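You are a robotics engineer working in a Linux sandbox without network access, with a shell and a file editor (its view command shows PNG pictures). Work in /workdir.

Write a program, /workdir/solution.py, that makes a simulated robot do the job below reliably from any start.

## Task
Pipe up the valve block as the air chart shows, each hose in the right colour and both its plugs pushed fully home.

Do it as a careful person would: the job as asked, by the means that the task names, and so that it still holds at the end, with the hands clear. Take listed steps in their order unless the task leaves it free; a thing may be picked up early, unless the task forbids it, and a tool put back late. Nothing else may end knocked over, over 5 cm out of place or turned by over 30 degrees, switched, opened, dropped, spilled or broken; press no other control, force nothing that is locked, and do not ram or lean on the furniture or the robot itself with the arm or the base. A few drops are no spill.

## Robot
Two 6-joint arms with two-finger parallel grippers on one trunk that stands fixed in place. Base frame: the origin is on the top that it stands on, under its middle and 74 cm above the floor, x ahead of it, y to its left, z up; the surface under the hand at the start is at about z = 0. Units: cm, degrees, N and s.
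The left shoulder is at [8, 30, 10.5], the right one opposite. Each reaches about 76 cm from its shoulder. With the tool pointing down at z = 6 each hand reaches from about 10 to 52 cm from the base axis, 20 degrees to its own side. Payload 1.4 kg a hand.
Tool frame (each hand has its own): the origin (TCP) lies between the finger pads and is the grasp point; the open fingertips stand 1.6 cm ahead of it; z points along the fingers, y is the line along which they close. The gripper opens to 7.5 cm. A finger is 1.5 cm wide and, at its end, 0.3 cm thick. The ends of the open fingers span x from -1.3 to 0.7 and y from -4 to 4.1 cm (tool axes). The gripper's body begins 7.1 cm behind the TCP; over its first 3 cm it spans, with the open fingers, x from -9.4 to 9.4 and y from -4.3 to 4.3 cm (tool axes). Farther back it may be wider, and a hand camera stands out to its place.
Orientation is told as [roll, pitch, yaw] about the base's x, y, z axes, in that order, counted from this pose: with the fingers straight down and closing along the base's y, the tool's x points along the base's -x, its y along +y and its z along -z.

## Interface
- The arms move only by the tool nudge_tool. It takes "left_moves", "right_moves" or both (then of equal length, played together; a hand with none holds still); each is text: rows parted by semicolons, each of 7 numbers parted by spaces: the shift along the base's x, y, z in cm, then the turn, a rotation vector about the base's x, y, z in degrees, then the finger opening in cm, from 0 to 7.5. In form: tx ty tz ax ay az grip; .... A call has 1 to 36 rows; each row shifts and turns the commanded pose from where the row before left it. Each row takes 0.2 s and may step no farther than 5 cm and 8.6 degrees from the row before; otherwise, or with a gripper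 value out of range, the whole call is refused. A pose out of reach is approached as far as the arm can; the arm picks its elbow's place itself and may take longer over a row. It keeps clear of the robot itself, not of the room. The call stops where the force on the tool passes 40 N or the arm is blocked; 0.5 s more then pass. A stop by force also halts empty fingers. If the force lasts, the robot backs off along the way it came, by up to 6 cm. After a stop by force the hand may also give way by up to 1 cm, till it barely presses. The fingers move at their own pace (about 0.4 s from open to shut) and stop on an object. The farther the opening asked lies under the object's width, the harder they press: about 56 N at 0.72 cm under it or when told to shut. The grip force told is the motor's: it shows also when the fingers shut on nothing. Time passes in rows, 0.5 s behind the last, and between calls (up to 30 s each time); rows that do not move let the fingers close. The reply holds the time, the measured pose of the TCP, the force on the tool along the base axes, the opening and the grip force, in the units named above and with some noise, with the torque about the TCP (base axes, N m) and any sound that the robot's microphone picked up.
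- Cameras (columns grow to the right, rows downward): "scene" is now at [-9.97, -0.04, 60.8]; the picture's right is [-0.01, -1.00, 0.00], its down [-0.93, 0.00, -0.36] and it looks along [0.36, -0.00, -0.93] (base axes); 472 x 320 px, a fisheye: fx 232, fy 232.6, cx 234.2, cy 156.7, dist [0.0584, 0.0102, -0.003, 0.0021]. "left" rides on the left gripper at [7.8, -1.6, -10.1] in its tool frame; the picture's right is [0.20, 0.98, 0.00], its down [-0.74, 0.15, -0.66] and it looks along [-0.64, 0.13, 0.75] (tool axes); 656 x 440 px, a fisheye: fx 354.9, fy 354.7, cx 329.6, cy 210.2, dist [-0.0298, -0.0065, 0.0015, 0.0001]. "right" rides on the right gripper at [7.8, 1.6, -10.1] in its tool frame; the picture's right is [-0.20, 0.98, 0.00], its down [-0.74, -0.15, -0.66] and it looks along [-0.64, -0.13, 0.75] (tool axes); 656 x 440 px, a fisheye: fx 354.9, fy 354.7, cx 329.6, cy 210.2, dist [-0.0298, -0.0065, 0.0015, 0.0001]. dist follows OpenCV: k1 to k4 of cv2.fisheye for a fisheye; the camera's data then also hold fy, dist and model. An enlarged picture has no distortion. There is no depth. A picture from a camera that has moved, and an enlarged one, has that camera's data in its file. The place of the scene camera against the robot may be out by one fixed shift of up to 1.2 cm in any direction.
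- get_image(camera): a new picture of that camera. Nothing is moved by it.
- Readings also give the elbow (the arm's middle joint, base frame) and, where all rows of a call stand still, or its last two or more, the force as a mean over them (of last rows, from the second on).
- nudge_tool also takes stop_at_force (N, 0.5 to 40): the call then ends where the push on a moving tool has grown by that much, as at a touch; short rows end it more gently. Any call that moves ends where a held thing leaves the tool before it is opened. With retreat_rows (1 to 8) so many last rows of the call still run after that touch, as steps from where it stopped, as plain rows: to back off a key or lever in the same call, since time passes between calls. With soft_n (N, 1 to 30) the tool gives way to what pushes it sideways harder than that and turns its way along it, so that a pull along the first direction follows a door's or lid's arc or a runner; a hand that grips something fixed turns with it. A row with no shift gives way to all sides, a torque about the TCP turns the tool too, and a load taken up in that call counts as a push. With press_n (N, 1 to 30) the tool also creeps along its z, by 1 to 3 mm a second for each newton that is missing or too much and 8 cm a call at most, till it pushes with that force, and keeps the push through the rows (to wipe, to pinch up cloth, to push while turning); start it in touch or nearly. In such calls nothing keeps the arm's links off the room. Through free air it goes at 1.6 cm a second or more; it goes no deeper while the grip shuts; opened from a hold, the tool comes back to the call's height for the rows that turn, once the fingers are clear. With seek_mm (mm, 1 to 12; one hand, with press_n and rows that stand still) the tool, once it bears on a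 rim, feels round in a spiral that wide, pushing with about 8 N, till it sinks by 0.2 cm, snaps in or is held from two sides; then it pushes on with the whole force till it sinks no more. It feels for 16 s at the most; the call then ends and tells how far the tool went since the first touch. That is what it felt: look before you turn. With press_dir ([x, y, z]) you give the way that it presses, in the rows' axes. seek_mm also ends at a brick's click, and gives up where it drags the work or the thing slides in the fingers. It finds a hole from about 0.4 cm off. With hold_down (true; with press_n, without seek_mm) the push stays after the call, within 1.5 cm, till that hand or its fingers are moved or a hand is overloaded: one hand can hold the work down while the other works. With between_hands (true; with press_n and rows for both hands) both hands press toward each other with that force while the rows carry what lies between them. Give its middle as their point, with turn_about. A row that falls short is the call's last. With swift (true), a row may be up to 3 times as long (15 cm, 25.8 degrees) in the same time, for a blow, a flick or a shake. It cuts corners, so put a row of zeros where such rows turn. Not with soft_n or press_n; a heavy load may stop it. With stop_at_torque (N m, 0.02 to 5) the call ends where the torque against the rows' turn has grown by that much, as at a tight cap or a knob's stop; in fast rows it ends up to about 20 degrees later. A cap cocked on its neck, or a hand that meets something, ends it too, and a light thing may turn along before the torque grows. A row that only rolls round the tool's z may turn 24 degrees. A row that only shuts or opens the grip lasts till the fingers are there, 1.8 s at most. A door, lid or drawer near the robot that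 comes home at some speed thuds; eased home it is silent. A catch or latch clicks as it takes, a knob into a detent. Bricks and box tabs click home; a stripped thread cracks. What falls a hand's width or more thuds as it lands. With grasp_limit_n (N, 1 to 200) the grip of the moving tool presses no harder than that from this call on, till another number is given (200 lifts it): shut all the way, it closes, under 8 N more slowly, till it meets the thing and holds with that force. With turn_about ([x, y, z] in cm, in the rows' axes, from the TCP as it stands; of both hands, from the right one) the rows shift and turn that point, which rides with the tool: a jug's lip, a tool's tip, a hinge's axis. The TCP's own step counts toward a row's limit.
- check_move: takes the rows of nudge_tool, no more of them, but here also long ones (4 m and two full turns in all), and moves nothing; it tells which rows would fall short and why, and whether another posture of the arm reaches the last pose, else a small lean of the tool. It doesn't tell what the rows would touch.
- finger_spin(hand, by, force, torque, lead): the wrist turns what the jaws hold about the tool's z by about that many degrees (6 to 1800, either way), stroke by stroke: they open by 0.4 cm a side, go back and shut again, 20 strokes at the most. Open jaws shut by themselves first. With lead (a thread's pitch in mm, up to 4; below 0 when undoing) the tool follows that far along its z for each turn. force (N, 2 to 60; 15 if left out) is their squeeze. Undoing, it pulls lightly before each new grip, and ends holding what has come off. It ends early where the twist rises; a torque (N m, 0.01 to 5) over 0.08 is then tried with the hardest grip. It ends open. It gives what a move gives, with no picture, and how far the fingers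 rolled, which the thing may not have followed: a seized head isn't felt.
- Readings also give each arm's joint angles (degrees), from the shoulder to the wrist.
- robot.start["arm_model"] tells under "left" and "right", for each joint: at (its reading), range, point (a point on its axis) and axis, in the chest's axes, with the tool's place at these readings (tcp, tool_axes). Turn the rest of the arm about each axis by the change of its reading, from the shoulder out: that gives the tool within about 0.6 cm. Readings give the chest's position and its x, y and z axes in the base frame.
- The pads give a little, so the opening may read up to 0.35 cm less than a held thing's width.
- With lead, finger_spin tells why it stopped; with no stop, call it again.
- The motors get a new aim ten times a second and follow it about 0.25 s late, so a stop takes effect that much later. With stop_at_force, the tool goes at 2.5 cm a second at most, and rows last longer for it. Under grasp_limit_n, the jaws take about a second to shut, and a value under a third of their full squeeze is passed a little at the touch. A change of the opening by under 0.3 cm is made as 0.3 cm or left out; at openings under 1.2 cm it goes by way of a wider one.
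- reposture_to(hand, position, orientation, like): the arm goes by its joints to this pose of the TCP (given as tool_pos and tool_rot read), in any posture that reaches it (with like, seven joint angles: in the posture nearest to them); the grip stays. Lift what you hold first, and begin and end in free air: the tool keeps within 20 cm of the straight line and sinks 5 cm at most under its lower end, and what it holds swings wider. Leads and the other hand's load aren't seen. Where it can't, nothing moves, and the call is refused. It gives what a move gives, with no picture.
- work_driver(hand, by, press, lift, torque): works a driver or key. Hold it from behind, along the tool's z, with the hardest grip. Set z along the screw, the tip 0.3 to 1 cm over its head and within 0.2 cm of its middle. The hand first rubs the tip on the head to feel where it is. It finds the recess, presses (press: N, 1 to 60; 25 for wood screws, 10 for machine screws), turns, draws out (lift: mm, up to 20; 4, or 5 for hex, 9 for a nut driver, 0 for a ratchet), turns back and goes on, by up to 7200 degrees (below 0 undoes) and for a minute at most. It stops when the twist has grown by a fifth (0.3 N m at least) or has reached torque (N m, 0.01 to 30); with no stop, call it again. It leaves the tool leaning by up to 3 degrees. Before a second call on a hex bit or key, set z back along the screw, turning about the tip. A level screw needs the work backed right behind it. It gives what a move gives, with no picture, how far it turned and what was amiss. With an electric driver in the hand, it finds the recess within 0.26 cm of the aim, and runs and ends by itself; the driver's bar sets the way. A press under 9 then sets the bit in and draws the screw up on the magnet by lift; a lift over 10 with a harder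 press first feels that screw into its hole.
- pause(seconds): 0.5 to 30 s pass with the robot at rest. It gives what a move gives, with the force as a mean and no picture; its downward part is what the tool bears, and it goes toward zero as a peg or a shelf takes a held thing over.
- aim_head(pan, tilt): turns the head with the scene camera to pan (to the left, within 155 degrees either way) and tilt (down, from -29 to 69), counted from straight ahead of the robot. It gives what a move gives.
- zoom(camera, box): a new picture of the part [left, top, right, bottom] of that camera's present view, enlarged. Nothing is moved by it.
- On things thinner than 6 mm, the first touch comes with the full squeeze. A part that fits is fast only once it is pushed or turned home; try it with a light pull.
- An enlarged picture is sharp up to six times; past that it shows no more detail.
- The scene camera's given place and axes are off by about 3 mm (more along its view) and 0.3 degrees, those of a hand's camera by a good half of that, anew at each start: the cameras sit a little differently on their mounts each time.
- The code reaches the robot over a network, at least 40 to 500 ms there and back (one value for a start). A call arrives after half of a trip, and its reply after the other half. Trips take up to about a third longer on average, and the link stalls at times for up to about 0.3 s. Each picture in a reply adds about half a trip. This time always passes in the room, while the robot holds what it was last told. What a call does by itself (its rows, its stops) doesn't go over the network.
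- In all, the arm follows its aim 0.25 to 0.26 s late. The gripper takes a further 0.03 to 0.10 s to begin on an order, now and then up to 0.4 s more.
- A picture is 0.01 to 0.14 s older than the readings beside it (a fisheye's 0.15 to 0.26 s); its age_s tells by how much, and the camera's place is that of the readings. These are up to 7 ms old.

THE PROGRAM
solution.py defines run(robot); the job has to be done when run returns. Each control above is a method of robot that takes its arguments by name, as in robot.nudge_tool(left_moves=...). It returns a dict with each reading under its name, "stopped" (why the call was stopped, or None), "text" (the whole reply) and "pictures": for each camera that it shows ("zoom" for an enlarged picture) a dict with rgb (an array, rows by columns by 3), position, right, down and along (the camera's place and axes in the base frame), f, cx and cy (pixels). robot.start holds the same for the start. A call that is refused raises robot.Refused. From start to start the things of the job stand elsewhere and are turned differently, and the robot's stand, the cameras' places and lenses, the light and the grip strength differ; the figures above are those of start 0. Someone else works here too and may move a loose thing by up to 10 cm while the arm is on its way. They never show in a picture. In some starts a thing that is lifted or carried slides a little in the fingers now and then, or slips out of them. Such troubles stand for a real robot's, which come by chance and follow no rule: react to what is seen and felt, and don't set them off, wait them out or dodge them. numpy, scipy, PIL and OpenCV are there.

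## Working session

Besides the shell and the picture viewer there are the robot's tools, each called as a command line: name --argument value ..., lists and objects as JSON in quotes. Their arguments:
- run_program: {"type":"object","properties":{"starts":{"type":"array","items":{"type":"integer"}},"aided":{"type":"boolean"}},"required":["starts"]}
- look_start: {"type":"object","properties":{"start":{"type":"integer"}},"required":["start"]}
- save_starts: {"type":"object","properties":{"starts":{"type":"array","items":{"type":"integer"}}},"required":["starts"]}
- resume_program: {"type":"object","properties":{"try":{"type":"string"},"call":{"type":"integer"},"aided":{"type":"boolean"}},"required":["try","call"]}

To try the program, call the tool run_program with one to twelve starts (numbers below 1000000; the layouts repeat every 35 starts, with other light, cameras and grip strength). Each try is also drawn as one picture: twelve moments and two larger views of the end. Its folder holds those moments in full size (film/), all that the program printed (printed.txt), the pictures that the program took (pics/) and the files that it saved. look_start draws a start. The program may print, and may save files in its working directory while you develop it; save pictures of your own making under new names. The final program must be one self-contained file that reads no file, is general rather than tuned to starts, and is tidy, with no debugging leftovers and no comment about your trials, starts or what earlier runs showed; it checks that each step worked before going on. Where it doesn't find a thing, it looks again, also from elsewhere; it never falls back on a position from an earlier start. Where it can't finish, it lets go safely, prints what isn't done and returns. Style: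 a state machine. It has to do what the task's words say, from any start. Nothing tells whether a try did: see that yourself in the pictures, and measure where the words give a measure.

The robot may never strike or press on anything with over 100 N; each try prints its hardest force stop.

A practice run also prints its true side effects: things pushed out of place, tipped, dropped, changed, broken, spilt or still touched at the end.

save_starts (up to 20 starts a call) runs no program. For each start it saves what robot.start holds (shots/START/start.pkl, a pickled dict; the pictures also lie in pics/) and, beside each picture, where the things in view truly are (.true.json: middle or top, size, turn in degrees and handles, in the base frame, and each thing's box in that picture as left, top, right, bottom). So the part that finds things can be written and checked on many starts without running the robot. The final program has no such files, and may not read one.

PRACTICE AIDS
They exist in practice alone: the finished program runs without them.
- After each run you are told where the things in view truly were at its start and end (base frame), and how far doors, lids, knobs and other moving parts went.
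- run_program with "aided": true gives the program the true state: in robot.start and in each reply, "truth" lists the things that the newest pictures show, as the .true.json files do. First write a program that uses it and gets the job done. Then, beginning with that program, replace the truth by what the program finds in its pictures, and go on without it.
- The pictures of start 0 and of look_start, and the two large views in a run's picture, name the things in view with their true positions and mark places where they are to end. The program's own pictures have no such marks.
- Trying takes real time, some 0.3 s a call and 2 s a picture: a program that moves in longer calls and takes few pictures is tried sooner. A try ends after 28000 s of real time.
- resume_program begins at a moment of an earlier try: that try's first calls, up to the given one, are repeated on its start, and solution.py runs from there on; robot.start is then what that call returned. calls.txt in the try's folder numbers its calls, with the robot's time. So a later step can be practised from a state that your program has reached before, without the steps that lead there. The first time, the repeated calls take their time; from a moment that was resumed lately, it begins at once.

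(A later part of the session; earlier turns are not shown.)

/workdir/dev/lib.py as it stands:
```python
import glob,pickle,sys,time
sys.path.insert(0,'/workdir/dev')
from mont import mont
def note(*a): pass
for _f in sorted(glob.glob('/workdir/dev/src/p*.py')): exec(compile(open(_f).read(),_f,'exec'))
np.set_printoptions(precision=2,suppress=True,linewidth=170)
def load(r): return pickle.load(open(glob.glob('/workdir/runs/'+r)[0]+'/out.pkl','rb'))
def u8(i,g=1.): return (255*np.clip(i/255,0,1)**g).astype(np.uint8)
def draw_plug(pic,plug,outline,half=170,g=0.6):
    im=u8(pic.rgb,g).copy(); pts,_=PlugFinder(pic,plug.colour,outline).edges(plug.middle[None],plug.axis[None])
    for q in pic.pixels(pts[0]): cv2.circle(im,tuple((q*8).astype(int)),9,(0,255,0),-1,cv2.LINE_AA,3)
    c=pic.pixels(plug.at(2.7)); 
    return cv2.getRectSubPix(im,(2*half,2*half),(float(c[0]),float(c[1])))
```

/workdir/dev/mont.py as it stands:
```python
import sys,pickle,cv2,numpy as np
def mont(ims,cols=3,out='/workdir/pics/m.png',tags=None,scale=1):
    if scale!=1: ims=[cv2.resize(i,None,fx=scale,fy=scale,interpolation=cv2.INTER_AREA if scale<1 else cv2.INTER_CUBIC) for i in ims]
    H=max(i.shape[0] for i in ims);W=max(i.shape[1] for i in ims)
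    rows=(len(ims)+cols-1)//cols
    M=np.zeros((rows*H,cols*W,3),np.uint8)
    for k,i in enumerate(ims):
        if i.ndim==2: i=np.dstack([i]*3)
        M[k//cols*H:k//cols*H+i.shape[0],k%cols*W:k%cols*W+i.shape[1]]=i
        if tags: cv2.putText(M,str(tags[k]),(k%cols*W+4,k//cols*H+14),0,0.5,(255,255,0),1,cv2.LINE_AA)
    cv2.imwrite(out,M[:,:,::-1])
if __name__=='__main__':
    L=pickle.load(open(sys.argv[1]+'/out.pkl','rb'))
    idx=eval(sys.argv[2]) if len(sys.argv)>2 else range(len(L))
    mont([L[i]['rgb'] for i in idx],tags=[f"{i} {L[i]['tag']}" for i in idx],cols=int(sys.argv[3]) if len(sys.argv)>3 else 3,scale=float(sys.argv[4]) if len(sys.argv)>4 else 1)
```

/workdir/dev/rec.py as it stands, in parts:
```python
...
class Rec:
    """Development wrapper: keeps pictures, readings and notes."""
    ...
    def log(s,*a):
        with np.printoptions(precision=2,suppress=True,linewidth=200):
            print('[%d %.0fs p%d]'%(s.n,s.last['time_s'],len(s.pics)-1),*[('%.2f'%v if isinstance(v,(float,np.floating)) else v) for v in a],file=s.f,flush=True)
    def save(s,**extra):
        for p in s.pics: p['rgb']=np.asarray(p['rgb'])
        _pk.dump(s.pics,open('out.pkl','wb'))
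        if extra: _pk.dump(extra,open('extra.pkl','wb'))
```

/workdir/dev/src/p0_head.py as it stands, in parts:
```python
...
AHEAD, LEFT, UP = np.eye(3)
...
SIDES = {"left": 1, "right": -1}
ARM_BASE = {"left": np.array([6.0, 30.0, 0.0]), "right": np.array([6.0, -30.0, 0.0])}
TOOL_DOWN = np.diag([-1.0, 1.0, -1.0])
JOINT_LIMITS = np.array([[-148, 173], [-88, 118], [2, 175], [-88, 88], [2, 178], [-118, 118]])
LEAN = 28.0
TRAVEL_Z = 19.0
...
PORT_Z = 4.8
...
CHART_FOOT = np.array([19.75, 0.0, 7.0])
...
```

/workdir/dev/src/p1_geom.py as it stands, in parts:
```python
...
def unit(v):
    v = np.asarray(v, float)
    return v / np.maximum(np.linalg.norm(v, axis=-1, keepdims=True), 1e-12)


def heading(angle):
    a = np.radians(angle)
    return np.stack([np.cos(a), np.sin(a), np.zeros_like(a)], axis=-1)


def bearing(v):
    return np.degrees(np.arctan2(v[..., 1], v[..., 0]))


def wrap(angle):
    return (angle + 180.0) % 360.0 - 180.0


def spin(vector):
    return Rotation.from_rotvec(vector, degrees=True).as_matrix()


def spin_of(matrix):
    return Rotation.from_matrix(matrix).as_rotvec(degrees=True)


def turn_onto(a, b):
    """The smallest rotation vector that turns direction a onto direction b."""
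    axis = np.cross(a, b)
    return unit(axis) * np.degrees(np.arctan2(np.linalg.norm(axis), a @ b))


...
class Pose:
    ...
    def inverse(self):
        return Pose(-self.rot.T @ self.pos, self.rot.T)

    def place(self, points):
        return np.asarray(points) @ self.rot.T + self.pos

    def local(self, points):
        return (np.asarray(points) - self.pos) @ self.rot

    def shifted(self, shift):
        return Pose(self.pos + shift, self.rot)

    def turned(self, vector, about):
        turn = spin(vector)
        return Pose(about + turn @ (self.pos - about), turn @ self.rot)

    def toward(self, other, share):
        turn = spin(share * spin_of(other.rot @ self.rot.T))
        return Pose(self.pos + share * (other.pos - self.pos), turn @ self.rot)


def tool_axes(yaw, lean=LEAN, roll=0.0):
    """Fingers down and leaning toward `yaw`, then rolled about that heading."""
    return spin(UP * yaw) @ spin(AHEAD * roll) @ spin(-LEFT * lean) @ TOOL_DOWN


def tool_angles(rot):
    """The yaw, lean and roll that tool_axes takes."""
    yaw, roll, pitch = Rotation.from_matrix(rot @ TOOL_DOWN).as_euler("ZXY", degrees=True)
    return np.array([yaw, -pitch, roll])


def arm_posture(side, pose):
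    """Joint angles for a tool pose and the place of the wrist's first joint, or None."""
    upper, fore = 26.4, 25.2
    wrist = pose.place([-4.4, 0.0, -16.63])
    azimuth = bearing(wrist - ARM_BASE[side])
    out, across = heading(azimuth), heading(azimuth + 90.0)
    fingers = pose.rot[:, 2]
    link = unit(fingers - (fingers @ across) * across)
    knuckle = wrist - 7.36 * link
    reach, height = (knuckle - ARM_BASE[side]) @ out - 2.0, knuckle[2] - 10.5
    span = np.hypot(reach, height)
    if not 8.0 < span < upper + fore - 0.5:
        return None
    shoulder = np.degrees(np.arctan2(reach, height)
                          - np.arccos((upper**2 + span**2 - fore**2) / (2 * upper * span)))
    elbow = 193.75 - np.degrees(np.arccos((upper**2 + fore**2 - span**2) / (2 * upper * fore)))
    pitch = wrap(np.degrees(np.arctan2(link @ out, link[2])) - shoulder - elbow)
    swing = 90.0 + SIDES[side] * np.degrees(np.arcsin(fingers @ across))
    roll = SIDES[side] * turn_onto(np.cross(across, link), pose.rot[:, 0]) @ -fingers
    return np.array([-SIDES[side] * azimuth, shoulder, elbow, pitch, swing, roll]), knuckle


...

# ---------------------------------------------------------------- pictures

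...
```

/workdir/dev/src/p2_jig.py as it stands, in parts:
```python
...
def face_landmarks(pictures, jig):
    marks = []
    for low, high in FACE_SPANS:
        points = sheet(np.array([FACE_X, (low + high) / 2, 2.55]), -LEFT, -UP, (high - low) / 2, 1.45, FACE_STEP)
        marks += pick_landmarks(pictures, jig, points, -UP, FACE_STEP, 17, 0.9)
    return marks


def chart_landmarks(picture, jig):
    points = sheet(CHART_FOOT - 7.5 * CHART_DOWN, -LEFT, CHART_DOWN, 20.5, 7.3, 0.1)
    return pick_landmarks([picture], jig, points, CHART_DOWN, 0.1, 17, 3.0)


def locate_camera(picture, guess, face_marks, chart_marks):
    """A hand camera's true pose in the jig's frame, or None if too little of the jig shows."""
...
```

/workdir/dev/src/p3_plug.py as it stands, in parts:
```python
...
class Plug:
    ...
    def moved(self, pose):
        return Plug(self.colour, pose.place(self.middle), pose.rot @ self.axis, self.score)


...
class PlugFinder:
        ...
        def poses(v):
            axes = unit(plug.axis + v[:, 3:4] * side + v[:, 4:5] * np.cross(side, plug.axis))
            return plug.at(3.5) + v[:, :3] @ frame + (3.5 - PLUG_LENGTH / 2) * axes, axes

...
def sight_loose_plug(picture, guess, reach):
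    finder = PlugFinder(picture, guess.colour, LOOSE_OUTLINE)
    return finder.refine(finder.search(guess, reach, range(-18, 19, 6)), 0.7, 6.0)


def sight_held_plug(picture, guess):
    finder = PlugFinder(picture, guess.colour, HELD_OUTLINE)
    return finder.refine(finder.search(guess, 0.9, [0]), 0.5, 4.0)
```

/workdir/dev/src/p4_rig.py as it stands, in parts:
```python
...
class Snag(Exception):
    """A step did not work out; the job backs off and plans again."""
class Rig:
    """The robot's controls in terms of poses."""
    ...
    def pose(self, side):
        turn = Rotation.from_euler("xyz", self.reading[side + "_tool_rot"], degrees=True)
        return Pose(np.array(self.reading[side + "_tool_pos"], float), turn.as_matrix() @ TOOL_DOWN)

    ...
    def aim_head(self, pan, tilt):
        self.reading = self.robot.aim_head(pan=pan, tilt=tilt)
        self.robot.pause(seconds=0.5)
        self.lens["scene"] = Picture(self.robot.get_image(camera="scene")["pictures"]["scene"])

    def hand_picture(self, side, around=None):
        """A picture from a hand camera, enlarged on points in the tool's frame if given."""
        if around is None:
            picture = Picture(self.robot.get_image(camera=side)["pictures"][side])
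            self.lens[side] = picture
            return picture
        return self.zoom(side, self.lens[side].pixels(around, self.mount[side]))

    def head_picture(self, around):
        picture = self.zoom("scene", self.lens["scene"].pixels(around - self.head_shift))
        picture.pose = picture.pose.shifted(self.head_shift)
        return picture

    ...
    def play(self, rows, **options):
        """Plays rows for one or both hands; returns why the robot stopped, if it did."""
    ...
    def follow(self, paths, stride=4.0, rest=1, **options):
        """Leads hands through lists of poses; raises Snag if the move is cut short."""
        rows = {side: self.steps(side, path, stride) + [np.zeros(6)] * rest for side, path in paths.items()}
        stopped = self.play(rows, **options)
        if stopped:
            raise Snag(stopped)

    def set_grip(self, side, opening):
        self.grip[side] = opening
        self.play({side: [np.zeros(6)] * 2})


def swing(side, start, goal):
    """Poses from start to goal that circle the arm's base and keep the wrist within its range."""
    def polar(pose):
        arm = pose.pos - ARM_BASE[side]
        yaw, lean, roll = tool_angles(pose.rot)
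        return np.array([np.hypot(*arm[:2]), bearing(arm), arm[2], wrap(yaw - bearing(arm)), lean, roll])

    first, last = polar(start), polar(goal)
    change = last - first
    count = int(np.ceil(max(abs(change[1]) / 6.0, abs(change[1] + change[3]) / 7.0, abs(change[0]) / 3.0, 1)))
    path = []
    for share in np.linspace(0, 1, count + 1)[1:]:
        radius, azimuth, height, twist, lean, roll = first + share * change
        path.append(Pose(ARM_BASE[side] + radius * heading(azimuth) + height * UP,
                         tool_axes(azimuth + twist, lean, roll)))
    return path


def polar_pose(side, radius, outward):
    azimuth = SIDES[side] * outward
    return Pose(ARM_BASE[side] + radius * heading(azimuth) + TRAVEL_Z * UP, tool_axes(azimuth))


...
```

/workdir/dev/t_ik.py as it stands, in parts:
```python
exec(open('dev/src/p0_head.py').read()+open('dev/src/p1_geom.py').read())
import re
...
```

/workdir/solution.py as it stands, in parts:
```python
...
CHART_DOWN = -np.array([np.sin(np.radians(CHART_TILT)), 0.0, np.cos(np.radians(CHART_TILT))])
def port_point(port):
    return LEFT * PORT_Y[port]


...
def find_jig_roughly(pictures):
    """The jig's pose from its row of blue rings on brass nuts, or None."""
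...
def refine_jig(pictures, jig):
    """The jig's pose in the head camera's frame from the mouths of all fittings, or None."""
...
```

View /workdir/pics/m.png

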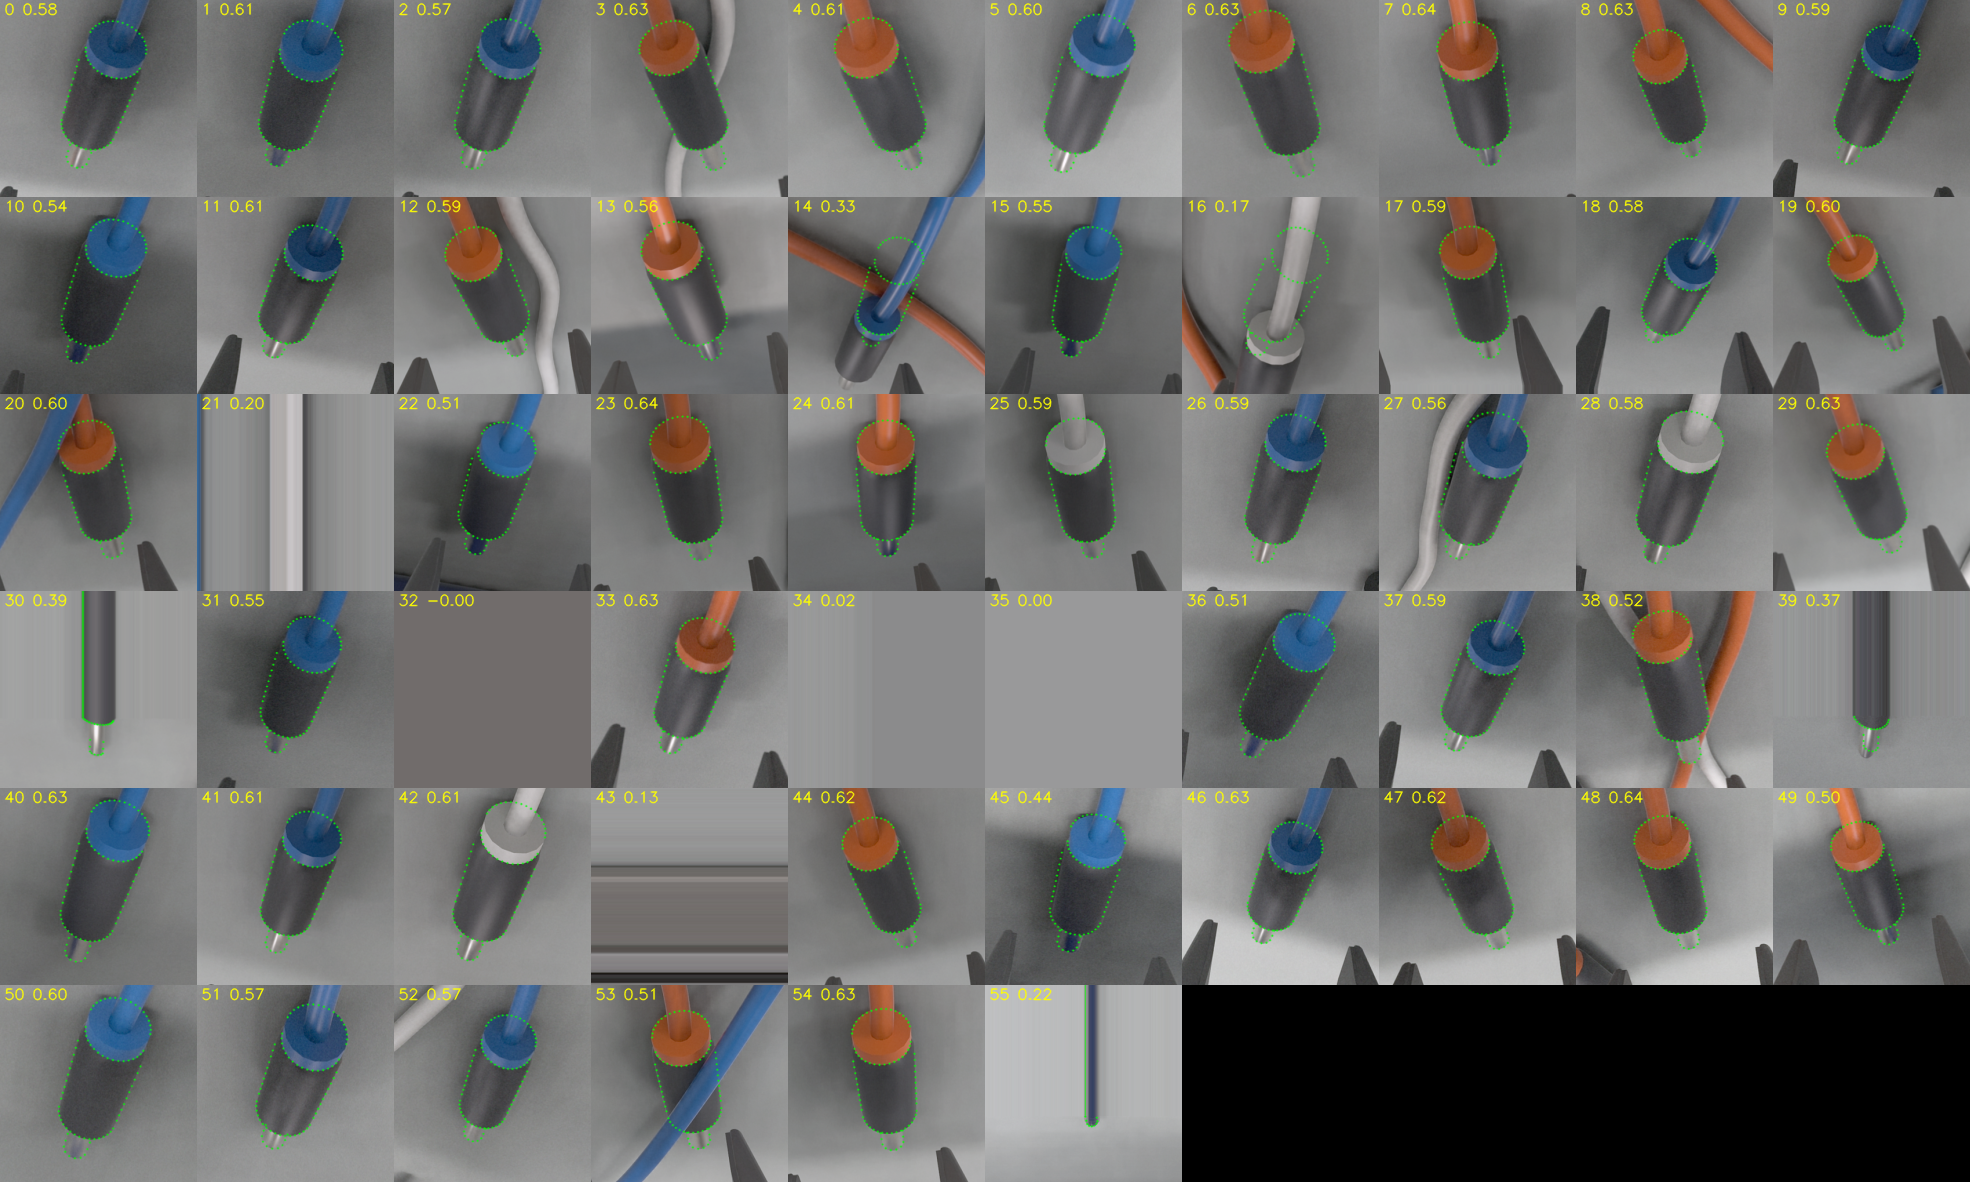

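```bash
cd /workdir/dev; cat > t8.py <<'E'
from lib import *
ims=[];tags=[];n=0
for s in (0,1,2,3,5,6,7,8,9,10,12,14):
    L=load(f'009_start{s}')
    for p in L:
        if p['tag'].startswith('hover'):
            col,c,d=p['plug']; h=p['cam']; rd=p['read']
            P=Pose(c-0.7*d+UP*4.6,tool_axes(bearing(d)))
            R=Rotation.from_euler('xyz',rd[h+'_tool_rot'],degrees=True).as_matrix()@TOOL_DOWN
            e=np.array(rd[h+'_tool_pos'])-P.pos; a=spin_of(R@P.rot.T)
            if n in(14,16,21,30,32,34,35,39,43,55) or np.linalg.norm(e)>0.9:
                print(n,s,h,c,'%.0f'%bearing(d),'err',e,a,rd[h+'_joint angles'],arm_posture(h,P)[0].round(0)); ims.append(p['rgb']); tags.append(n)
            n+=1
mont(ims,6,tags=tags,scale=0.45)
E
python3 t8.py; grep -v "^\[.*\] *\. .*w [0-9.]* *$" ../runs/009_start8/log.txt | cut -c1-420 | head
```

```text
12 2 right [18.4 -5.5  0.7] 98 err [ 0.03 -0.94  0.05] [-0.52 -0.61 -1.41] [56.2, -12.8, 0.0, 133.2, 37.8, 73.0, -37.4] [ 57. -11. 132.  37.  72. -38.]
13 2 right [ 24.  -43.2   0.7] -82 err [-0.24  0.89 -0.43] [0.11 0.64 1.31] [-24.3, -21.0, 0.0, 139.4, 45.9, 113.3, 53.3] [-26. -20. 138.  45. 113.  52.]
14 3 left [11.3 -3.   0.7] -139 err [0.03 0.64 0.05] [ 0.07 -0.61  1.  ] [73.7, 5.9, 0.0, 114.9, 46.1, 65.6, -61.4] [ 74.   8. 113.  47.  65. -62.]
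16 3 left [ 16.6 -14.6   0.7] -101 err [0.15 0.47 0.12] [0.09 0.52 1.3 ] [73.6, 25.8, 0.0, 90.4, 38.5, 77.7, -23.0] [ 74.  27.  89.  39.  78. -24.]
21 5 right [28.5 18.2  0.7] 82 err [-2.48 -1.18 13.73] [ 1.39 -1.04  1.88] [65.4, 49.0, 0.0, 20.1, 82.4, 81.7, -16.7] [ 63.  44.  62.  47.  81. -17.]
30 7 right [ 28.1 -27.    0.7] -82 err [ 2.02  3.95 13.49] [-0.09  0.25 24.73] [26.6, -5.0, 0.0, 94.7, 87.2, 117.9, 82.9] [ 19.  -6. 126.  65. 117. 103.]
32 8 left [ 30.6 -20.    0.7] -82 err [10.41 12.27 13.45] [-1.51 -0.09 31.18] [46.1, 50.8, 0.0, 17.3, 82.5, 87.3, -3.7] [ 62.  52.  47.  54.  81. -18.]
34 8 right [24.6 17.6  0.7] 101 err [ 5.89 -6.24 10.51] [   0.71    0.32 -100.95] [63.0, 45.5, 0.0, 33.1, 87.3, 114.8, 60.2] [ 66.  41.  67.  49.  74. -32.]
35 8 right [15.1 24.3  0.7] 87 err [ 15.41 -13.19  10.48] [ -0.   -0.  -87.6] [63.0, 45.4, 0.0, 33.4, 87.8, 114.7, 60.2] [80. 49. 54. 50. 86. -7.]
39 9 right [ 26.9 -29.3   0.6] -93 err [ 2.13  3.21 13.4 ] [ 0.16  0.22 28.91] [20.7, -8.6, 0.0, 98.2, 87.6, 117.7, 83.7] [ 14.  -7. 128.  68. 117. 109.]
43 10 right [ 29.  -35.6   0.7] -93 err [ 1.8  42.2  13.15] [ 0.16 -0.66 92.61] [60.7, 36.9, 0.0, 41.8, 86.3, 114.2, 57.7] [ -2.  -6. 127.  59. 118.  90.]
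55 14 right [ 29.4 -35.2   0.7] -90 err [ 0.94  1.57 13.54] [-0.39 -0.2   8.09] [2.5, -6.8, 0.0, 96.2, 87.3, 118.2, 83.7] [ -1.  -6. 127.  59. 118.  88.]
[11 10s p7] [37.13 14.71  4.44] 0.06
[21 38s p11]    . left n 36 [40.91, -7.04, 18.75] [-0.6, -29.4, -50.4] F [-0.4, 1.5, 0.2] w 2.96  ["left hand out of reach, approached as far as the arm can: row 27 (row 27: the arm can't take that pose from this posture; short by 1.2 cm and 2.0 degrees)"]
[34 69s p16]    . right n 24 [30.62, 10.67, 15.81] [0.7, -28.3, -0.5] F [-0.2, -0.5, 0.3] w 2.98  ['right hand out of reach, approached as far as the arm can: row 4 (row 4: joint 4 at its end (1 is at the shoulder); short by 2.9 cm and 0.0 degrees)']
[36 70s p17]    . right n 19 [30.48, 10.41, 15.78] [0.0, -28.0, -0.2] F [1.0, 1.9, 0.7] w 2.98  ['right hand out of reach, approached as far as the arm can: row 1 (row 1: joint 4 at its end (1 is at the shoulder); short by 2.8 cm and 0.0 degrees)']
[38 72s p18]    . right n 36 [30.45, 10.3, 15.86] [0.0, -28.0, -0.2] F [-0.2, -0.1, -0.7] w 2.98  ['right hand out of reach, approached as far as the arm can: row 1 (row 1: joint 4 at its end (1 is at the shoulder); short by 3.1 cm and 0.0 degrees)']
[39 73s p18]    . right n 8 [26.99, 9.66, 15.96] [0.5, -28.2, -6.1] F [1.1, 3.8, 0.6] w 2.98  ['right hand out of reach, approached as far as the arm can: row 2 (row 2: joint 4 at its end (1 is at the shoulder); short by 3.8 cm and 6.0 degrees)']
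```

View /workdir/pics/m.png

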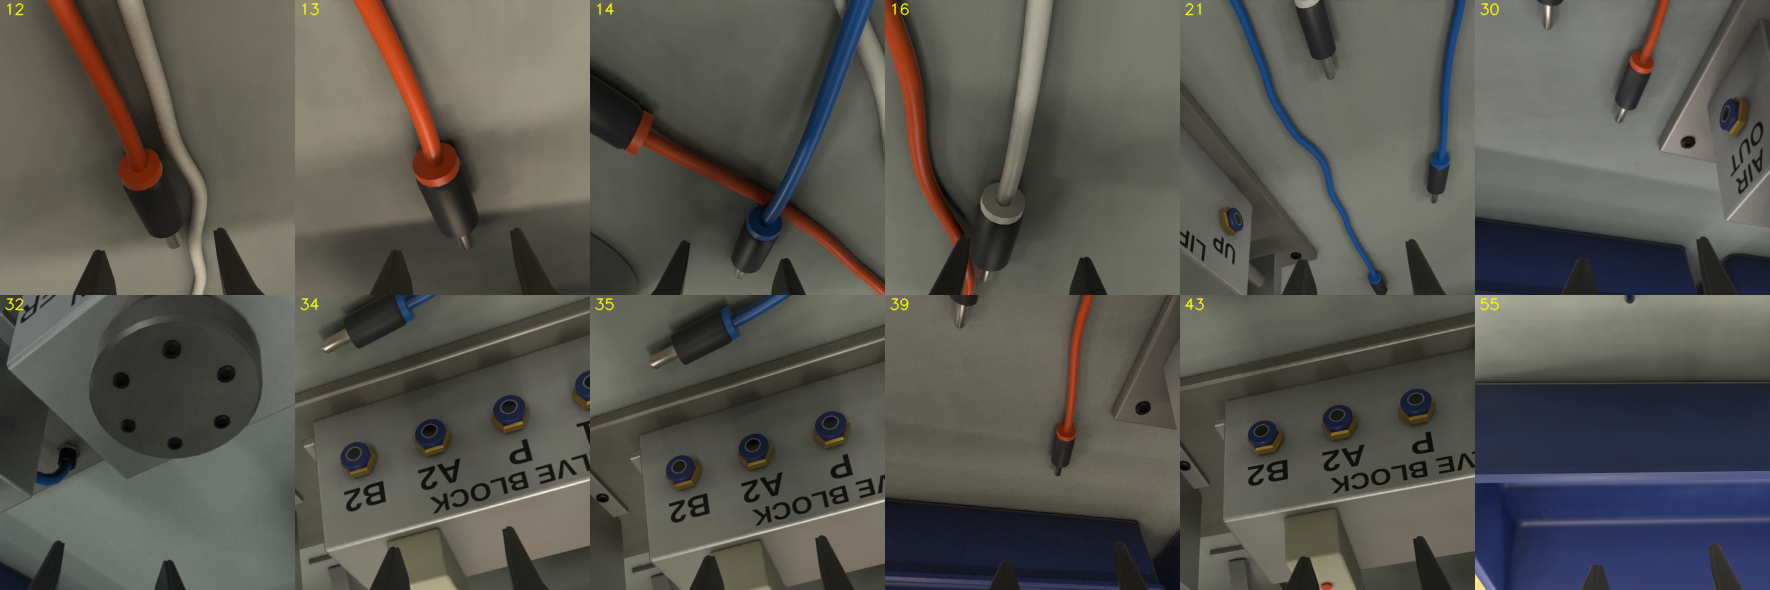

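```bash
cd /workdir/dev; python3 - <<'E'
import re
s=open('src/p1_geom.py').read()
a=s.index('def arm_posture'); b=s.index('# ---------------------------------------------------------------- pictures')
s=s[:a]+'''def arm_joints(side, pose):
    """The joint angles that give a tool pose, or None if it is out of reach."""
    wrist = pose.place(WRIST)
    azimuth = bearing(wrist - ARM_BASE[side])
    out, across = heading(azimuth), heading(azimuth + 90.0)
    fingers = pose.rot[:, 2]
    last = unit(fingers - (fingers @ across) * across)
    knuckle = wrist - WRIST_LINK * last - ARM_BASE[side]
    reach, height = knuckle @ out - SHOULDER[0], knuckle[2] - SHOULDER[1]
    span = np.hypot(reach, height)
    if not 8.0 < span < UPPER_ARM + FOREARM - 0.5:
        return None
    shoulder = np.degrees(np.arctan2(reach, height)
                          - np.arccos((UPPER_ARM**2 + span**2 - FOREARM**2) / (2 * UPPER_ARM * span)))
    elbow = ELBOW_CRANK + np.degrees(np.arccos((span**2 - UPPER_ARM**2 - FOREARM**2) / (2 * UPPER_ARM * FOREARM)))
    pitch = wrap(np.degrees(np.arctan2(last @ out, last[2])) - shoulder - elbow)
    swing = 90.0 + SIDES[side] * np.degrees(np.arcsin(fingers @ across))
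    roll = SIDES[side] * turn_onto(np.cross(across, last), pose.rot[:, 0]) @ -fingers
    return np.array([-SIDES[side] * azimuth, shoulder, elbow, pitch, swing, roll])


def arm_pose(side, joints):
    """The tool pose that joint angles give."""
    turn, shoulder, elbow, pitch, swing, roll = joints
    out, across = heading(-SIDES[side] * turn), heading(90.0 - SIDES[side] * turn)

    def link(angle):
        return np.sin(np.radians(angle)) * out + np.cos(np.radians(angle)) * UP

    last = link(shoulder + elbow + pitch)
    wrist = (ARM_BASE[side] + SHOULDER[0] * out + SHOULDER[1] * UP + UPPER_ARM * link(shoulder)
             + FOREARM * link(shoulder + elbow - ELBOW_CRANK) + WRIST_LINK * last)
    fingers = np.sin(np.radians(swing)) * last - SIDES[side] * np.cos(np.radians(swing)) * across
    back = spin(-SIDES[side] * roll * fingers) @ np.cross(across, last)
    rot = np.column_stack([back, np.cross(fingers, back), fingers])
    return Pose(wrist - rot @ WRIST, rot)


def joint_margin(side, pose):
    joints = arm_joints(side, pose)
    if joints is None:
        return -90.0
    return min((joints - JOINT_LIMITS[:, 0]).min(), (JOINT_LIMITS[:, 1] - joints).min())


def straight(start, goal):
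    """Poses along a straight line, without the start."""
    turn = np.linalg.norm(spin_of(goal.rot @ start.rot.T))
    count = int(max(np.linalg.norm(goal.pos - start.pos) / 2.5, turn / 7.0)) + 1
    return [start.toward(goal, share) for share in np.linspace(0, 1, count + 1)[1:]]


def swung(side, start, goal):
    """Poses that the hand passes when all joints turn evenly, without the start."""
    first, last = arm_joints(side, start), arm_joints(side, goal)
    if first is None or last is None:
        return straight(start, goal)
    count = int(np.abs(last - first).max() / 5.0) + 1
    return [arm_pose(side, joints) for joints in np.linspace(first, last, count + 1)[1:]]


'''+s[b:]
open('src/p1_geom.py','w').write(s)
s=open('src/p0_head.py').read()
s=s.replace('LEAN = 28.0','''SHOULDER, UPPER_ARM, FOREARM, ELBOW_CRANK, WRIST_LINK = (2.0, 10.5), 26.4, 25.2, 13.75, 7.36
WRIST = np.array([-4.4, 0.0, -16.63])
LEAN = 30.0''')
open('src/p0_head.py','w').write(s)
s=open('src/p4_rig.py').read()
a=s.index('def swing(side')
s=s[:a]+'''def polar_pose(side, radius, outward, height=TRAVEL_Z):
    azimuth = SIDES[side] * outward
    return Pose(ARM_BASE[side] + radius * heading(azimuth) + height * UP, tool_axes(azimuth))


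def joined(side, poses):
    return [pose for start, goal in zip(poses, poses[1:]) for pose in swung(side, start, goal)]


def first_way_to_park(side, start):
    yaw, lean, roll = tool_angles(start.rot)
    top = Pose(np.append(start.pos[:2], max(TRAVEL_Z, start.pos[2])), tool_axes(yaw, max(lean, 12.0), roll))
    return straight(start, top) + joined(side, [top, polar_pose(side, 30.0, 100.0), polar_pose(side, 39.0, 135.0)])
'''
s=s.replace('''        if stopped:
            raise Snag(stopped)
''','''        if stopped:
            raise Snag(stopped)
        for side, path in paths.items():
            error = path[-1].inverse() @ self.pose(side)
            if np.linalg.norm(error.pos) > 2.5 or np.linalg.norm(spin_of(error.rot)) > 8.0:
                raise Snag("the hand did not arrive")
''')
open('src/p4_rig.py','w').write(s)
E
cat > t9.py <<'E'
from lib import *
for side in SIDES:
    for P in (Pose(np.array([25,10,5.]),tool_axes(40,30,10)),Pose(np.array([25,-10,5.]),tool_axes(-70,20,-10))):
        q=arm_joints(side,P); Q=arm_pose(side,q); print(q,Q.pos-P.pos,spin_of(Q.rot@P.rot.T))
for y in (40,30,15,0,-10,-20,-33):
    print(y,arm_joints('left',Pose(np.array([33.,y,5.8]),tool_axes(0))))
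print(np.array([p.pos for p in first_way_to_park('left',Pose(np.array([40,30,13.]),tool_axes(0,0)))]))
E
python3 t9.py
cat > e7.py <<'E'
def true_plugs(truth):
    out=[]
    ends=[np.array(c) for t in truth if 'air hose' in t['name'] for c in t['corners']]
    for t in truth:
        if 'plug' in t['name']:
            c=np.array(t['centre']); e=min(ends,key=lambda e:abs(np.linalg.norm(e-c)-2.2))
            out.append((t['name'].split()[0],c,unit(c-e),t['name']))
    return out
def run(robot):
    R=Rec(robot)
    try: go(R)
    finally: R.save()
GRIP=3.1
def grasp_pose(plug,up=0):
    rot=tool_axes(bearing(plug.axis))
    return Pose(plug.at(GRIP)-1.1*rot[:,2]+UP*up,rot)
def box(p,h): return p+np.array([[a,b,c] for a in(-h,h) for b in(-h,h) for c in (-h/2,h/2)])
def go(R):
    rig=Rig(R)
    rig.follow({s:first_way_to_park(s,rig.pose(s)) for s in SIDES})
    R.tag='full'; rig.aim_head(0,52)
    R.tag='table'
    def survey(): return [rig.head_picture(np.array([[a,b,0] for a in(5,44) for b in ys])) for ys in((20,62),(-22,22),(-58,-20))]
    tiles=survey()
    jig=find_jig_roughly(tiles)
    R.tag='block'
    blocks=[rig.head_picture(jig.place([[0,y+b,z] for b in(-11.5,11.5) for z in(-2,5)])) for y in(21,0,-26)]
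    jig=refine_jig(blocks,jig)
    R.tag='chart'; chart=rig.head_picture(jig.place([CHART_FOOT+LEFT*b-CHART_DOWN*c for b in(-24,24) for c in(-2,31)]))
    fm=face_landmarks(blocks,jig); cm=chart_landmarks(chart,jig)
    jig=jig.shifted(UP*(PORT_Z-jig.pos[2]))
    R.log(jig.pos)
    todo={('blue',1):[1,0],('blue',-1):[2,3],('orange',1):[6,5],('orange',-1):[7,8],('white',1):[4],('white',-1):[9]}
    def truth():
        R.tag='truth'; R.get_image(camera='scene'); return true_plugs(R.truth)
    for n in range(3):
        best=None
        for col,c,d,name in truth():
            if c[2]>1.5 or c[0]>31 or n==0 and col=='white': continue
            k=(col,1 if d[1]>0 else -1)
            if col not in [a for a,b in todo] or not todo[k]: continue
            for side in SIDES:
                P=grasp_pose(Plug(col,c,d)); Q=Pose(jig.place(port_point(todo[k][0])+[-6,0,1]),tool_axes(0))
                m=min(joint_margin(side,x) for x in(P,P.shifted(UP*9),Q,Q.shifted(UP*4)))
                if m>8 and np.linalg.norm((c-ARM_BASE[side])[:2])>21 and np.linalg.norm((P.place([9,0,-11])-ARM_BASE[side])[:2])>14:
                    if best is None or c[0]>best[0]: best=(c[0],side,Plug(col,c,d),k,name)
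        if best is None: break
        _,side,plug,k,name=best; port=todo[k][0]; del todo[(k[0],1)],todo[(k[0],-1)]
        R.log('PLUG',name,side,plug.middle,bearing(plug.axis),'port',port)
        rig.grip[side]=2.8
        P=grasp_pose(plug,3.5)
        rig.follow({side:joined(side,[rig.pose(side),polar_pose(side,30,100),polar_pose(side,26,0,15),P.shifted(UP*6)])+[P]})
        R.tag='hover'; rig.hand_picture(side)
        for it in range(2):
            pic=rig.hand_picture(side,rig.pose(side).local(box(plug.middle,4)))
            plug=sight_loose_plug(pic,plug,3.0); R.log('hover',plug.middle,bearing(plug.axis),plug.axis[2],plug.score)
            if it==0: rig.follow({side:[grasp_pose(plug,2.0)]})
        if plug.score<0.4:
            rig.follow({side:[P.shifted(UP*6)]}); continue
        rig.follow({side:[grasp_pose(plug,0.0)]},stride=0.7)
        R.tag='down'; around=np.array([[a,b,1.1] for a in(-2.6,2.6) for b in(-2.6,2.6)])
        pic=rig.hand_picture(side,around); p=sight_loose_plug(pic,plug,1.0); R.log('down',rig.pose(side).local(p.at(GRIP)),p.score)
        rig.set_grip(side,0)
        top=rig.pose(side).shifted(UP*7)
        rig.follow({side:[top]},stride=2)
        fwd=spin(-LEFT*LEAN)@TOOL_DOWN
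        ax=fwd.T@AHEAD
        held=Plug(plug.colour,np.array([0,0,1.1])+(GRIP-2.25)*ax,ax)
        def look_held():
            R.tag='held'; pic=rig.hand_picture(side,around)
            h=sight_held_plug(pic,held.moved(rig.pose(side))).moved(rig.pose(side).inverse())
            R.log('held',h.at(GRIP),h.at(0),turn_onto(ax,h.axis),h.score); R.pics[-1]['held']=(h.colour,h.middle,h.axis); return h
        held=look_held()
        Q=Pose(jig.place(port_point(port)+[-3.5,0,0])-fwd@held.at(0),fwd)
        rig.follow({side:straight(top,Q.shifted(UP*2))+[Q]},stride=2.5)
        guess=[jig.inverse()]
        def look():
            R.tag='port'; pic=rig.hand_picture(side)
            cam=locate_camera(pic,guess[0]@pic.pose,fm,cm)
            if cam is None: R.log('no pnp'); return None,None
            guess[0]=cam@pic.pose.inverse()
            tool=guess[0]@rig.pose(side); p=held.moved(tool)
            R.log('   tip',p.at(0)-port_point(port),'ang',turn_onto(AHEAD,p.axis),'tool',tool_angles(tool.rot))
            return tool,p
        held=look_held()
        off=np.array(OFFS[n])
        for gap in(2.0,1.2,0.7,0.4):
            tool,p=look()
            turn=turn_onto(p.axis,AHEAD)-AHEAD*tool_angles(tool.rot)[2]*(gap>1)
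            want=tool.turned(turn,p.at(0)).shifted(port_point(port)-gap*AHEAD+off-p.at(0))
            now=rig.pose(side)
            rig.follow({side:[Pose(now.pos+jig.rot@(want.pos-tool.pos),spin(jig.rot@turn)@now.rot)]},stride=0.6,rest=2)
        tool,p=look()
        R.tag='before'; rig.hand_picture(side,around)
        if n==0:
            for i in range(8):
                rig.play({side:[np.r_[0.2,0,0,0,0,0]]*2+[np.zeros(6)]*3})
                if i%2: look()
                if abs(rig.reading[side+'_contact_force'][0])>30: break
        elif n==1:
            rig.play({side:[np.zeros(6)]*15},press_n=25,press_dir=[1,0,0],soft_n=3)
        else:
            rig.play({side:[np.zeros(6)]*5},press_n=25,press_dir=[1,0,0],seek_mm=4)
        look(); held=look_held(); look()
        rig.play({side:[np.r_[-0.2,0,0,0,0,0]]*6},stop_at_force=10)
        look(); held=look_held()
        rig.set_grip(side,2.4)
        R.tag='open'; rig.hand_picture(side,around)
        now=rig.pose(side)
        rig.follow({side:[now.shifted(-3*now.rot[:,2]),now.shifted(np.array([-4,0,8]))]},stride=1.5)
        R.tag='after'; rig.hand_picture(side)
        rig.follow({side:joined(side,[rig.pose(side),polar_pose(side,26,0,17),polar_pose(side,30,100),polar_pose(side,39,135)])})
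        R.log('TRUE',[(c,d) for col,c,d,nm in truth() if nm==name and c[2]>2])
    R.tag='table'; survey()
OFFS=[(0,0,0)]*3
E
cat src/p*.py rec.py e7.py > ../solution.py
```

```text
[ 55.27  13.54 107.87  71.52 118.95  95.93] [ 0. -0. -0.] [-0. -0.  0.]
[60.46 31.83 81.24 48.4  77.43 -5.71] [-0.  0. -0.] [0. 0. 0.]
[ 63.49  20.28 101.08  27.34  93.52  25.19] [0. 0. 0.] [ 0. -0.  0.]
[ 46.59  15.42 104.64  77.85 103.46 116.95] [-0.  0. -0.] [0. 0. 0.]
40 [-23.97 -10.61 131.77  31.03  78.28 -21.06]
30 [ -0.   -16.21 136.27  29.95  90.     0.  ]
15 [ 33.7   -4.6  126.33  32.61 106.1   30.  ]
0 [ 53.14  19.09  98.64  43.16 113.58  49.11]
-10 [ 60.65  39.32  67.7   57.17 115.84  57.  ]
-20 None
-33 None
[[ 40.    30.    15.  ]
 [ 40.    30.    17.  ]
 [ 40.    30.    19.  ]
 [ 39.72  32.81  19.07]
 [ 39.2   35.57  19.14]
 [ 38.46  38.27  19.2 ]
 [ 37.5   40.87  19.25]
 [ 36.32  43.38  19.29]
 [ 34.95  45.76  19.33]
 [ 33.38  48.01  19.36]
 [ 31.65  50.11  19.38]
 [ 29.75  52.04  19.4 ]
 [ 27.71  53.79  19.4 ]
 [ 25.54  55.36  19.4 ]
 [ 23.26  56.73  19.4 ]
 [ 20.89  57.89  19.38]
 [ 18.44  58.85  19.36]
 [ 15.94  59.59  19.33]
 [ 13.4   60.12  19.3 ]
 [ 10.85  60.43  19.25]
 [  8.29  60.53  19.2 ]
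 [  5.75  60.41  19.14]
 [  3.24  60.08  19.07]
 [  0.79  59.54  19.  ]
 [ -1.73  60.14  19.17]
 [ -4.36  60.53  19.29]
 [ -7.1   60.69  19.36]
 [ -9.93  60.6   19.38]
 [-12.81  60.25  19.36]
 [-15.73  59.64  19.29]
 [-18.66  58.75  19.17]
 [-21.58  57.58  19.  ]]
```

run_program --starts '[0,1,2,6]' --aided true

```text
start 0: the program crashed; ended at 129 s after 94 calls; force stops 0; side effects: none; picture: runs/010_start0/film.png
truly, at the start (base frame, cm): blue air hose middle [31.1, 28.4, 0.3]; blue hose plug middle [31.7, 47.4, 0.7], turned 177.0 degrees; blue hose plug middle [30.4, 9.3, 0.7], turned -2.0 degrees; blue air hose middle [17.5, 23.7, 0.3]; blue hose plug middle [23.6, 41.8, 0.7], turned 160.0 degrees; blue hose plug middle [11.3, 5.7, 0.7], turned -18.0 degrees; orange air hose middle [27.7, -7.7, 0.4]; orange hose plug middle [24.5, 11.0, 1.1], turned -179.0 degrees; orange hose plug middle [32.1, -26.3, 0.6], turned 13.0 degrees; orange air hose middle [19.4, -8.3, 0.4]; orange hose plug middle [15.9, 10.4, 0.6], turned -173.0 degrees; orange hose plug middle [24.5, -26.7, 0.6], turned 15.0 degrees; white air hose middle [23.0, 4.7, 0.5]; white hose plug middle [27.7, 28.8, 0.7], turned 169.0 degrees; white hose plug middle [15.2, -18.3, 0.7], turned -61.0 degrees; blue stock tote middle [32.0, -55.0, 3.8], turned -90.0 degrees
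truly, at the end (base frame, cm): blue air hose middle [22.1, 16.8, 0.6]; blue hose plug middle [24.6, 35.5, 0.6], turned 167.0 degrees; blue hose plug middle [22.8, -2.2, 0.7], turned 3.0 degrees; blue air hose middle [17.4, 23.7, 0.3]; blue hose plug middle [11.3, 5.7, 0.7], turned 161.0 degrees; orange air hose middle [27.0, -15.2, 0.4]; orange hose plug middle [19.9, 2.4, 0.8], turned 26.0 degrees; orange hose plug middle [34.7, -32.6, 0.6], turned -156.0 degrees; orange air hose middle [16.9, -9.2, 0.4]; orange hose plug middle [13.6, 9.2, 0.6], turned -5.0 degrees; orange hose plug middle [24.0, -26.8, 0.6], turned -157.0 degrees; white air hose middle [19.4, -5.1, 1.1]; white hose plug middle [36.1, 5.1, 4.5], turned 77.0 degrees; white hose plug middle [16.8, -26.8, 0.7], turned 11.0 degrees
Traceback (most recent call last):
  File "solution.py", line 803, in run
    try: go(R)
         ~~^^^
  File "solution.py", line 902, in go
    rig.follow({side:[now.shifted(-3*now.rot[:,2]),now.shifted(np.array([-4,0,8]))]},stride=1.5)
    ~~~~~~~~~~^^^^^^^^^^^^^^^^^^^^^^^^^^^^^^^^^^^^^^^^^^^^^^^^^^^^^^^^^^^^^^^^^^^^^^^^^^^^^^^^^^
  File "solution.py", line 744, in follow
    raise Snag("the hand did not arrive")
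<run_path>.Snag: the hand did not arrive

start 1: the program crashed; ended at 138 s after 94 calls; force stops 0; side effects: none; picture: runs/010_start1/film.png
truly, at the start (base frame, cm): blue air hose middle [25.9, 22.4, 0.3]; blue hose plug middle [20.5, 40.6, 0.7], turned -165.0 degrees; blue hose plug middle [31.4, 4.1, 0.7], turned 17.0 degrees; blue air hose middle [15.1, 14.4, 0.3]; blue hose plug middle [18.4, 33.2, 0.7], turned 171.0 degrees; blue hose plug middle [11.6, -4.3, 0.7], turned 169.0 degrees; orange air hose middle [25.5, -16.0, 0.3]; orange hose plug middle [22.4, 2.8, 0.7], turned -174.0 degrees; orange hose plug middle [29.1, -34.7, 0.7], turned 10.0 degrees; orange air hose middle [19.6, -24.1, 0.4]; orange hose plug middle [26.4, -6.3, 0.7], turned -119.0 degrees; white air hose middle [16.5, -5.4, 0.6]; white hose plug middle [8.8, 17.6, 0.7], turned 26.0 degrees; white hose plug middle [21.6, -29.4, 0.7], turned -156.0 degrees; blue stock tote middle [32.0, 60.0, 3.8], turned -90.0 degrees; blue stock tote middle [62.0, 60.0, 3.8], turned -90.0 degrees
truly, at the end (base frame, cm): blue air hose middle [26.0, 22.4, 0.4]; blue hose plug middle [20.8, 40.7, 0.6], turned -164.0 degrees; blue hose plug middle [31.7, 4.2, 0.7], turned 17.0 degrees; blue air hose middle [21.7, 18.0, 0.7]; blue hose plug middle [17.8, 35.0, 0.6], turned 173.0 degrees; blue hose plug middle [35.5, 7.3, 1.1], turned 71.0 degrees; orange air hose middle [24.1, -12.7, 0.4]; orange hose plug middle [22.6, 4.8, 0.6], turned -9.0 degrees; orange hose plug middle [36.0, -21.3, 1.0], turned -94.0 degrees; orange air hose middle [18.8, -23.6, 0.4]; orange hose plug middle [22.6, -5.0, 0.7], turned -154.0 degrees; orange hose plug middle [14.2, -42.1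, 0.7], turned -18.0 degrees; white air hose middle [19.3, -3.7, 0.7]; white hose plug middle [19.0, 20.8, 0.6], turned -179.0 degrees; white hose plug middle [21.6, -28.1, 0.6], turned 9.0 degrees
Traceback (most recent call last):
  File "solution.py", line 803, in run
    try: go(R)
         ~~^^^
  File "solution.py", line 902, in go
    rig.follow({side:[now.shifted(-3*now.rot[:,2]),now.shifted(np.array([-4,0,8]))]},stride=1.5)
    ~~~~~~~~~~^^^^^^^^^^^^^^^^^^^^^^^^^^^^^^^^^^^^^^^^^^^^^^^^^^^^^^^^^^^^^^^^^^^^^^^^^^^^^^^^^^
  File "solution.py", line 744, in follow
    raise Snag("the hand did not arrive")
<run_path>.Snag: the hand did not arrive

start 2: the program ran to its end; ended at 137 s after 102 calls; force stops 0; side effects: none; picture: runs/010_start2/film.png
truly, at the start (base frame, cm): blue air hose middle [31.1, 22.2, 0.3]; blue hose plug middle [31.9, 41.2, 0.7], turned 176.0 degrees; blue hose plug middle [30.3, 3.1, 0.7], turned -2.0 degrees; blue air hose middle [26.0, 26.5, 0.3]; blue hose plug middle [28.1, 45.5, 0.7], turned 172.0 degrees; blue hose plug middle [24.0, 7.6, 0.7], turned -6.0 degrees; orange air hose middle [31.7, -26.8, 0.3]; orange hose plug middle [31.7, -7.7, 0.7], turned 179.0 degrees; orange hose plug middle [31.8, -45.8, 0.7], turned 1.0 degrees; orange air hose middle [21.2, -24.3, 0.3]; orange hose plug middle [18.4, -5.5, 0.7], turned -173.0 degrees; orange hose plug middle [24.0, -43.2, 0.7], turned 9.0 degrees; white air hose middle [16.6, 6.5, 0.3]; white hose plug middle [14.7, 31.0, 0.7], turned 5.0 degrees; white hose plug middle [18.6, -18.0, 0.7], turned 5.0 degrees; blue stock tote middle [32.0, 60.0, 3.8], turned -90.0 degrees
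truly, at the end (base frame, cm): blue air hose middle [27.0, 20.2, 0.6]; blue hose plug middle [29.9, 38.1, 0.7], turned -30.0 degrees; blue hose plug middle [32.8, 2.8, 0.6], turned -148.0 degrees; blue air hose middle [26.0, 26.5, 0.3]; blue hose plug middle [28.1, 45.5, 0.7], turned 173.0 degrees; blue hose plug middle [24.0, 7.6, 0.7], turned -6.0 degrees; orange air hose middle [31.7, -26.8, 0.3]; orange hose plug middle [31.7, -7.7, 0.7], turned 1.0 degrees; orange hose plug middle [31.8, -45.8, 0.7], turned 2.0 degrees; orange air hose middle [22.5, -10.4, 0.4]; orange hose plug middle [18.4, 6.8, 0.7], turned -7.0 degrees; orange hose plug middle [35.8, -22.3, 1.1], turned 129.0 degrees; white air hose middle [16.6, 6.5, 0.3]; white hose plug middle [14.7, 31.0, 0.7], turned 6.0 degrees; white hose plug middle [18.6, -18.0, 0.7], turned 5.0 degrees

start 6: the program crashed; ended at 113 s after 93 calls; force stops 0; side effects: none; picture: runs/010_start6/film.png
truly, at the start (base frame, cm): blue air hose middle [33.0, 21.5, 0.3]; blue hose plug middle [34.3, 40.5, 0.7], turned 1.0 degrees; blue hose plug middle [31.2, 2.6, 0.7], turned 156.0 degrees; blue air hose middle [31.4, 28.5, 0.6]; blue hose plug middle [28.7, 47.4, 0.6], turned -175.0 degrees; blue hose plug middle [35.7, 10.0, 0.7], turned 10.0 degrees; orange air hose middle [21.7, -11.9, 0.3]; orange hose plug middle [22.0, 7.1, 0.7], turned 178.0 degrees; orange hose plug middle [21.4, -30.9, 0.7], turned 0.0 degrees; orange air hose middle [30.1, -24.9, 0.3]; orange hose plug middle [32.7, -6.0, 0.7], turned 171.0 degrees; orange hose plug middle [27.7, -43.8, 0.7], turned -7.0 degrees; white air hose middle [18.1, -6.2, 0.3]; white hose plug middle [19.7, 18.2, 0.7], turned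 -3.0 degrees; white hose plug middle [16.7, -30.8, 0.7], turned -3.0 degrees; blue stock tote middle [32.0, 60.0, 3.8], turned -90.0 degrees
truly, at the end (base frame, cm): blue air hose middle [32.7, 21.3, 0.4]; blue hose plug middle [33.9, 40.3, 0.7], turned -3.0 degrees; blue hose plug middle [30.4, 2.4, 0.6], turned 172.0 degrees; blue air hose middle [29.6, 18.5, 0.6]; blue hose plug middle [35.8, 35.2, 1.0], turned 132.0 degrees; blue hose plug middle [33.3, 0.9, 0.7], turned 5.0 degrees; orange air hose middle [21.7, -11.9, 0.3]; orange hose plug middle [22.0, 7.2, 0.7], turned 177.0 degrees; orange hose plug middle [21.4, -31.0, 0.7], turned 1.0 degrees; orange air hose middle [25.7, -16.3, 0.4]; orange hose plug middle [35.0, -1.5, 0.6], turned 123.0 degrees; orange hose plug middle [27.1, -34.1, 0.6], turned 21.0 degrees; white air hose middle [18.1, -6.2, 0.3]; white hose plug middle [19.7, 18.3, 0.7], turned 2.0 degrees; white hose plug middle [16.7, -30.8, 0.7], turned -3.0 degrees; blue stock tote middle [32.0, -60.0, 3.8], turned -90.0 degrees
Traceback (most recent call last):
  File "solution.py", line 803, in run
    try: go(R)
         ~~^^^
  File "solution.py", line 902, in go
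    rig.follow({side:[now.shifted(-3*now.rot[:,2]),now.shifted(np.array([-4,0,8]))]},stride=1.5)
    ~~~~~~~~~~^^^^^^^^^^^^^^^^^^^^^^^^^^^^^^^^^^^^^^^^^^^^^^^^^^^^^^^^^^^^^^^^^^^^^^^^^^^^^^^^^^
  File "solution.py", line 744, in follow
    raise Snag("the hand did not arrive")
<run_path>.Snag: the hand did not arrive
```

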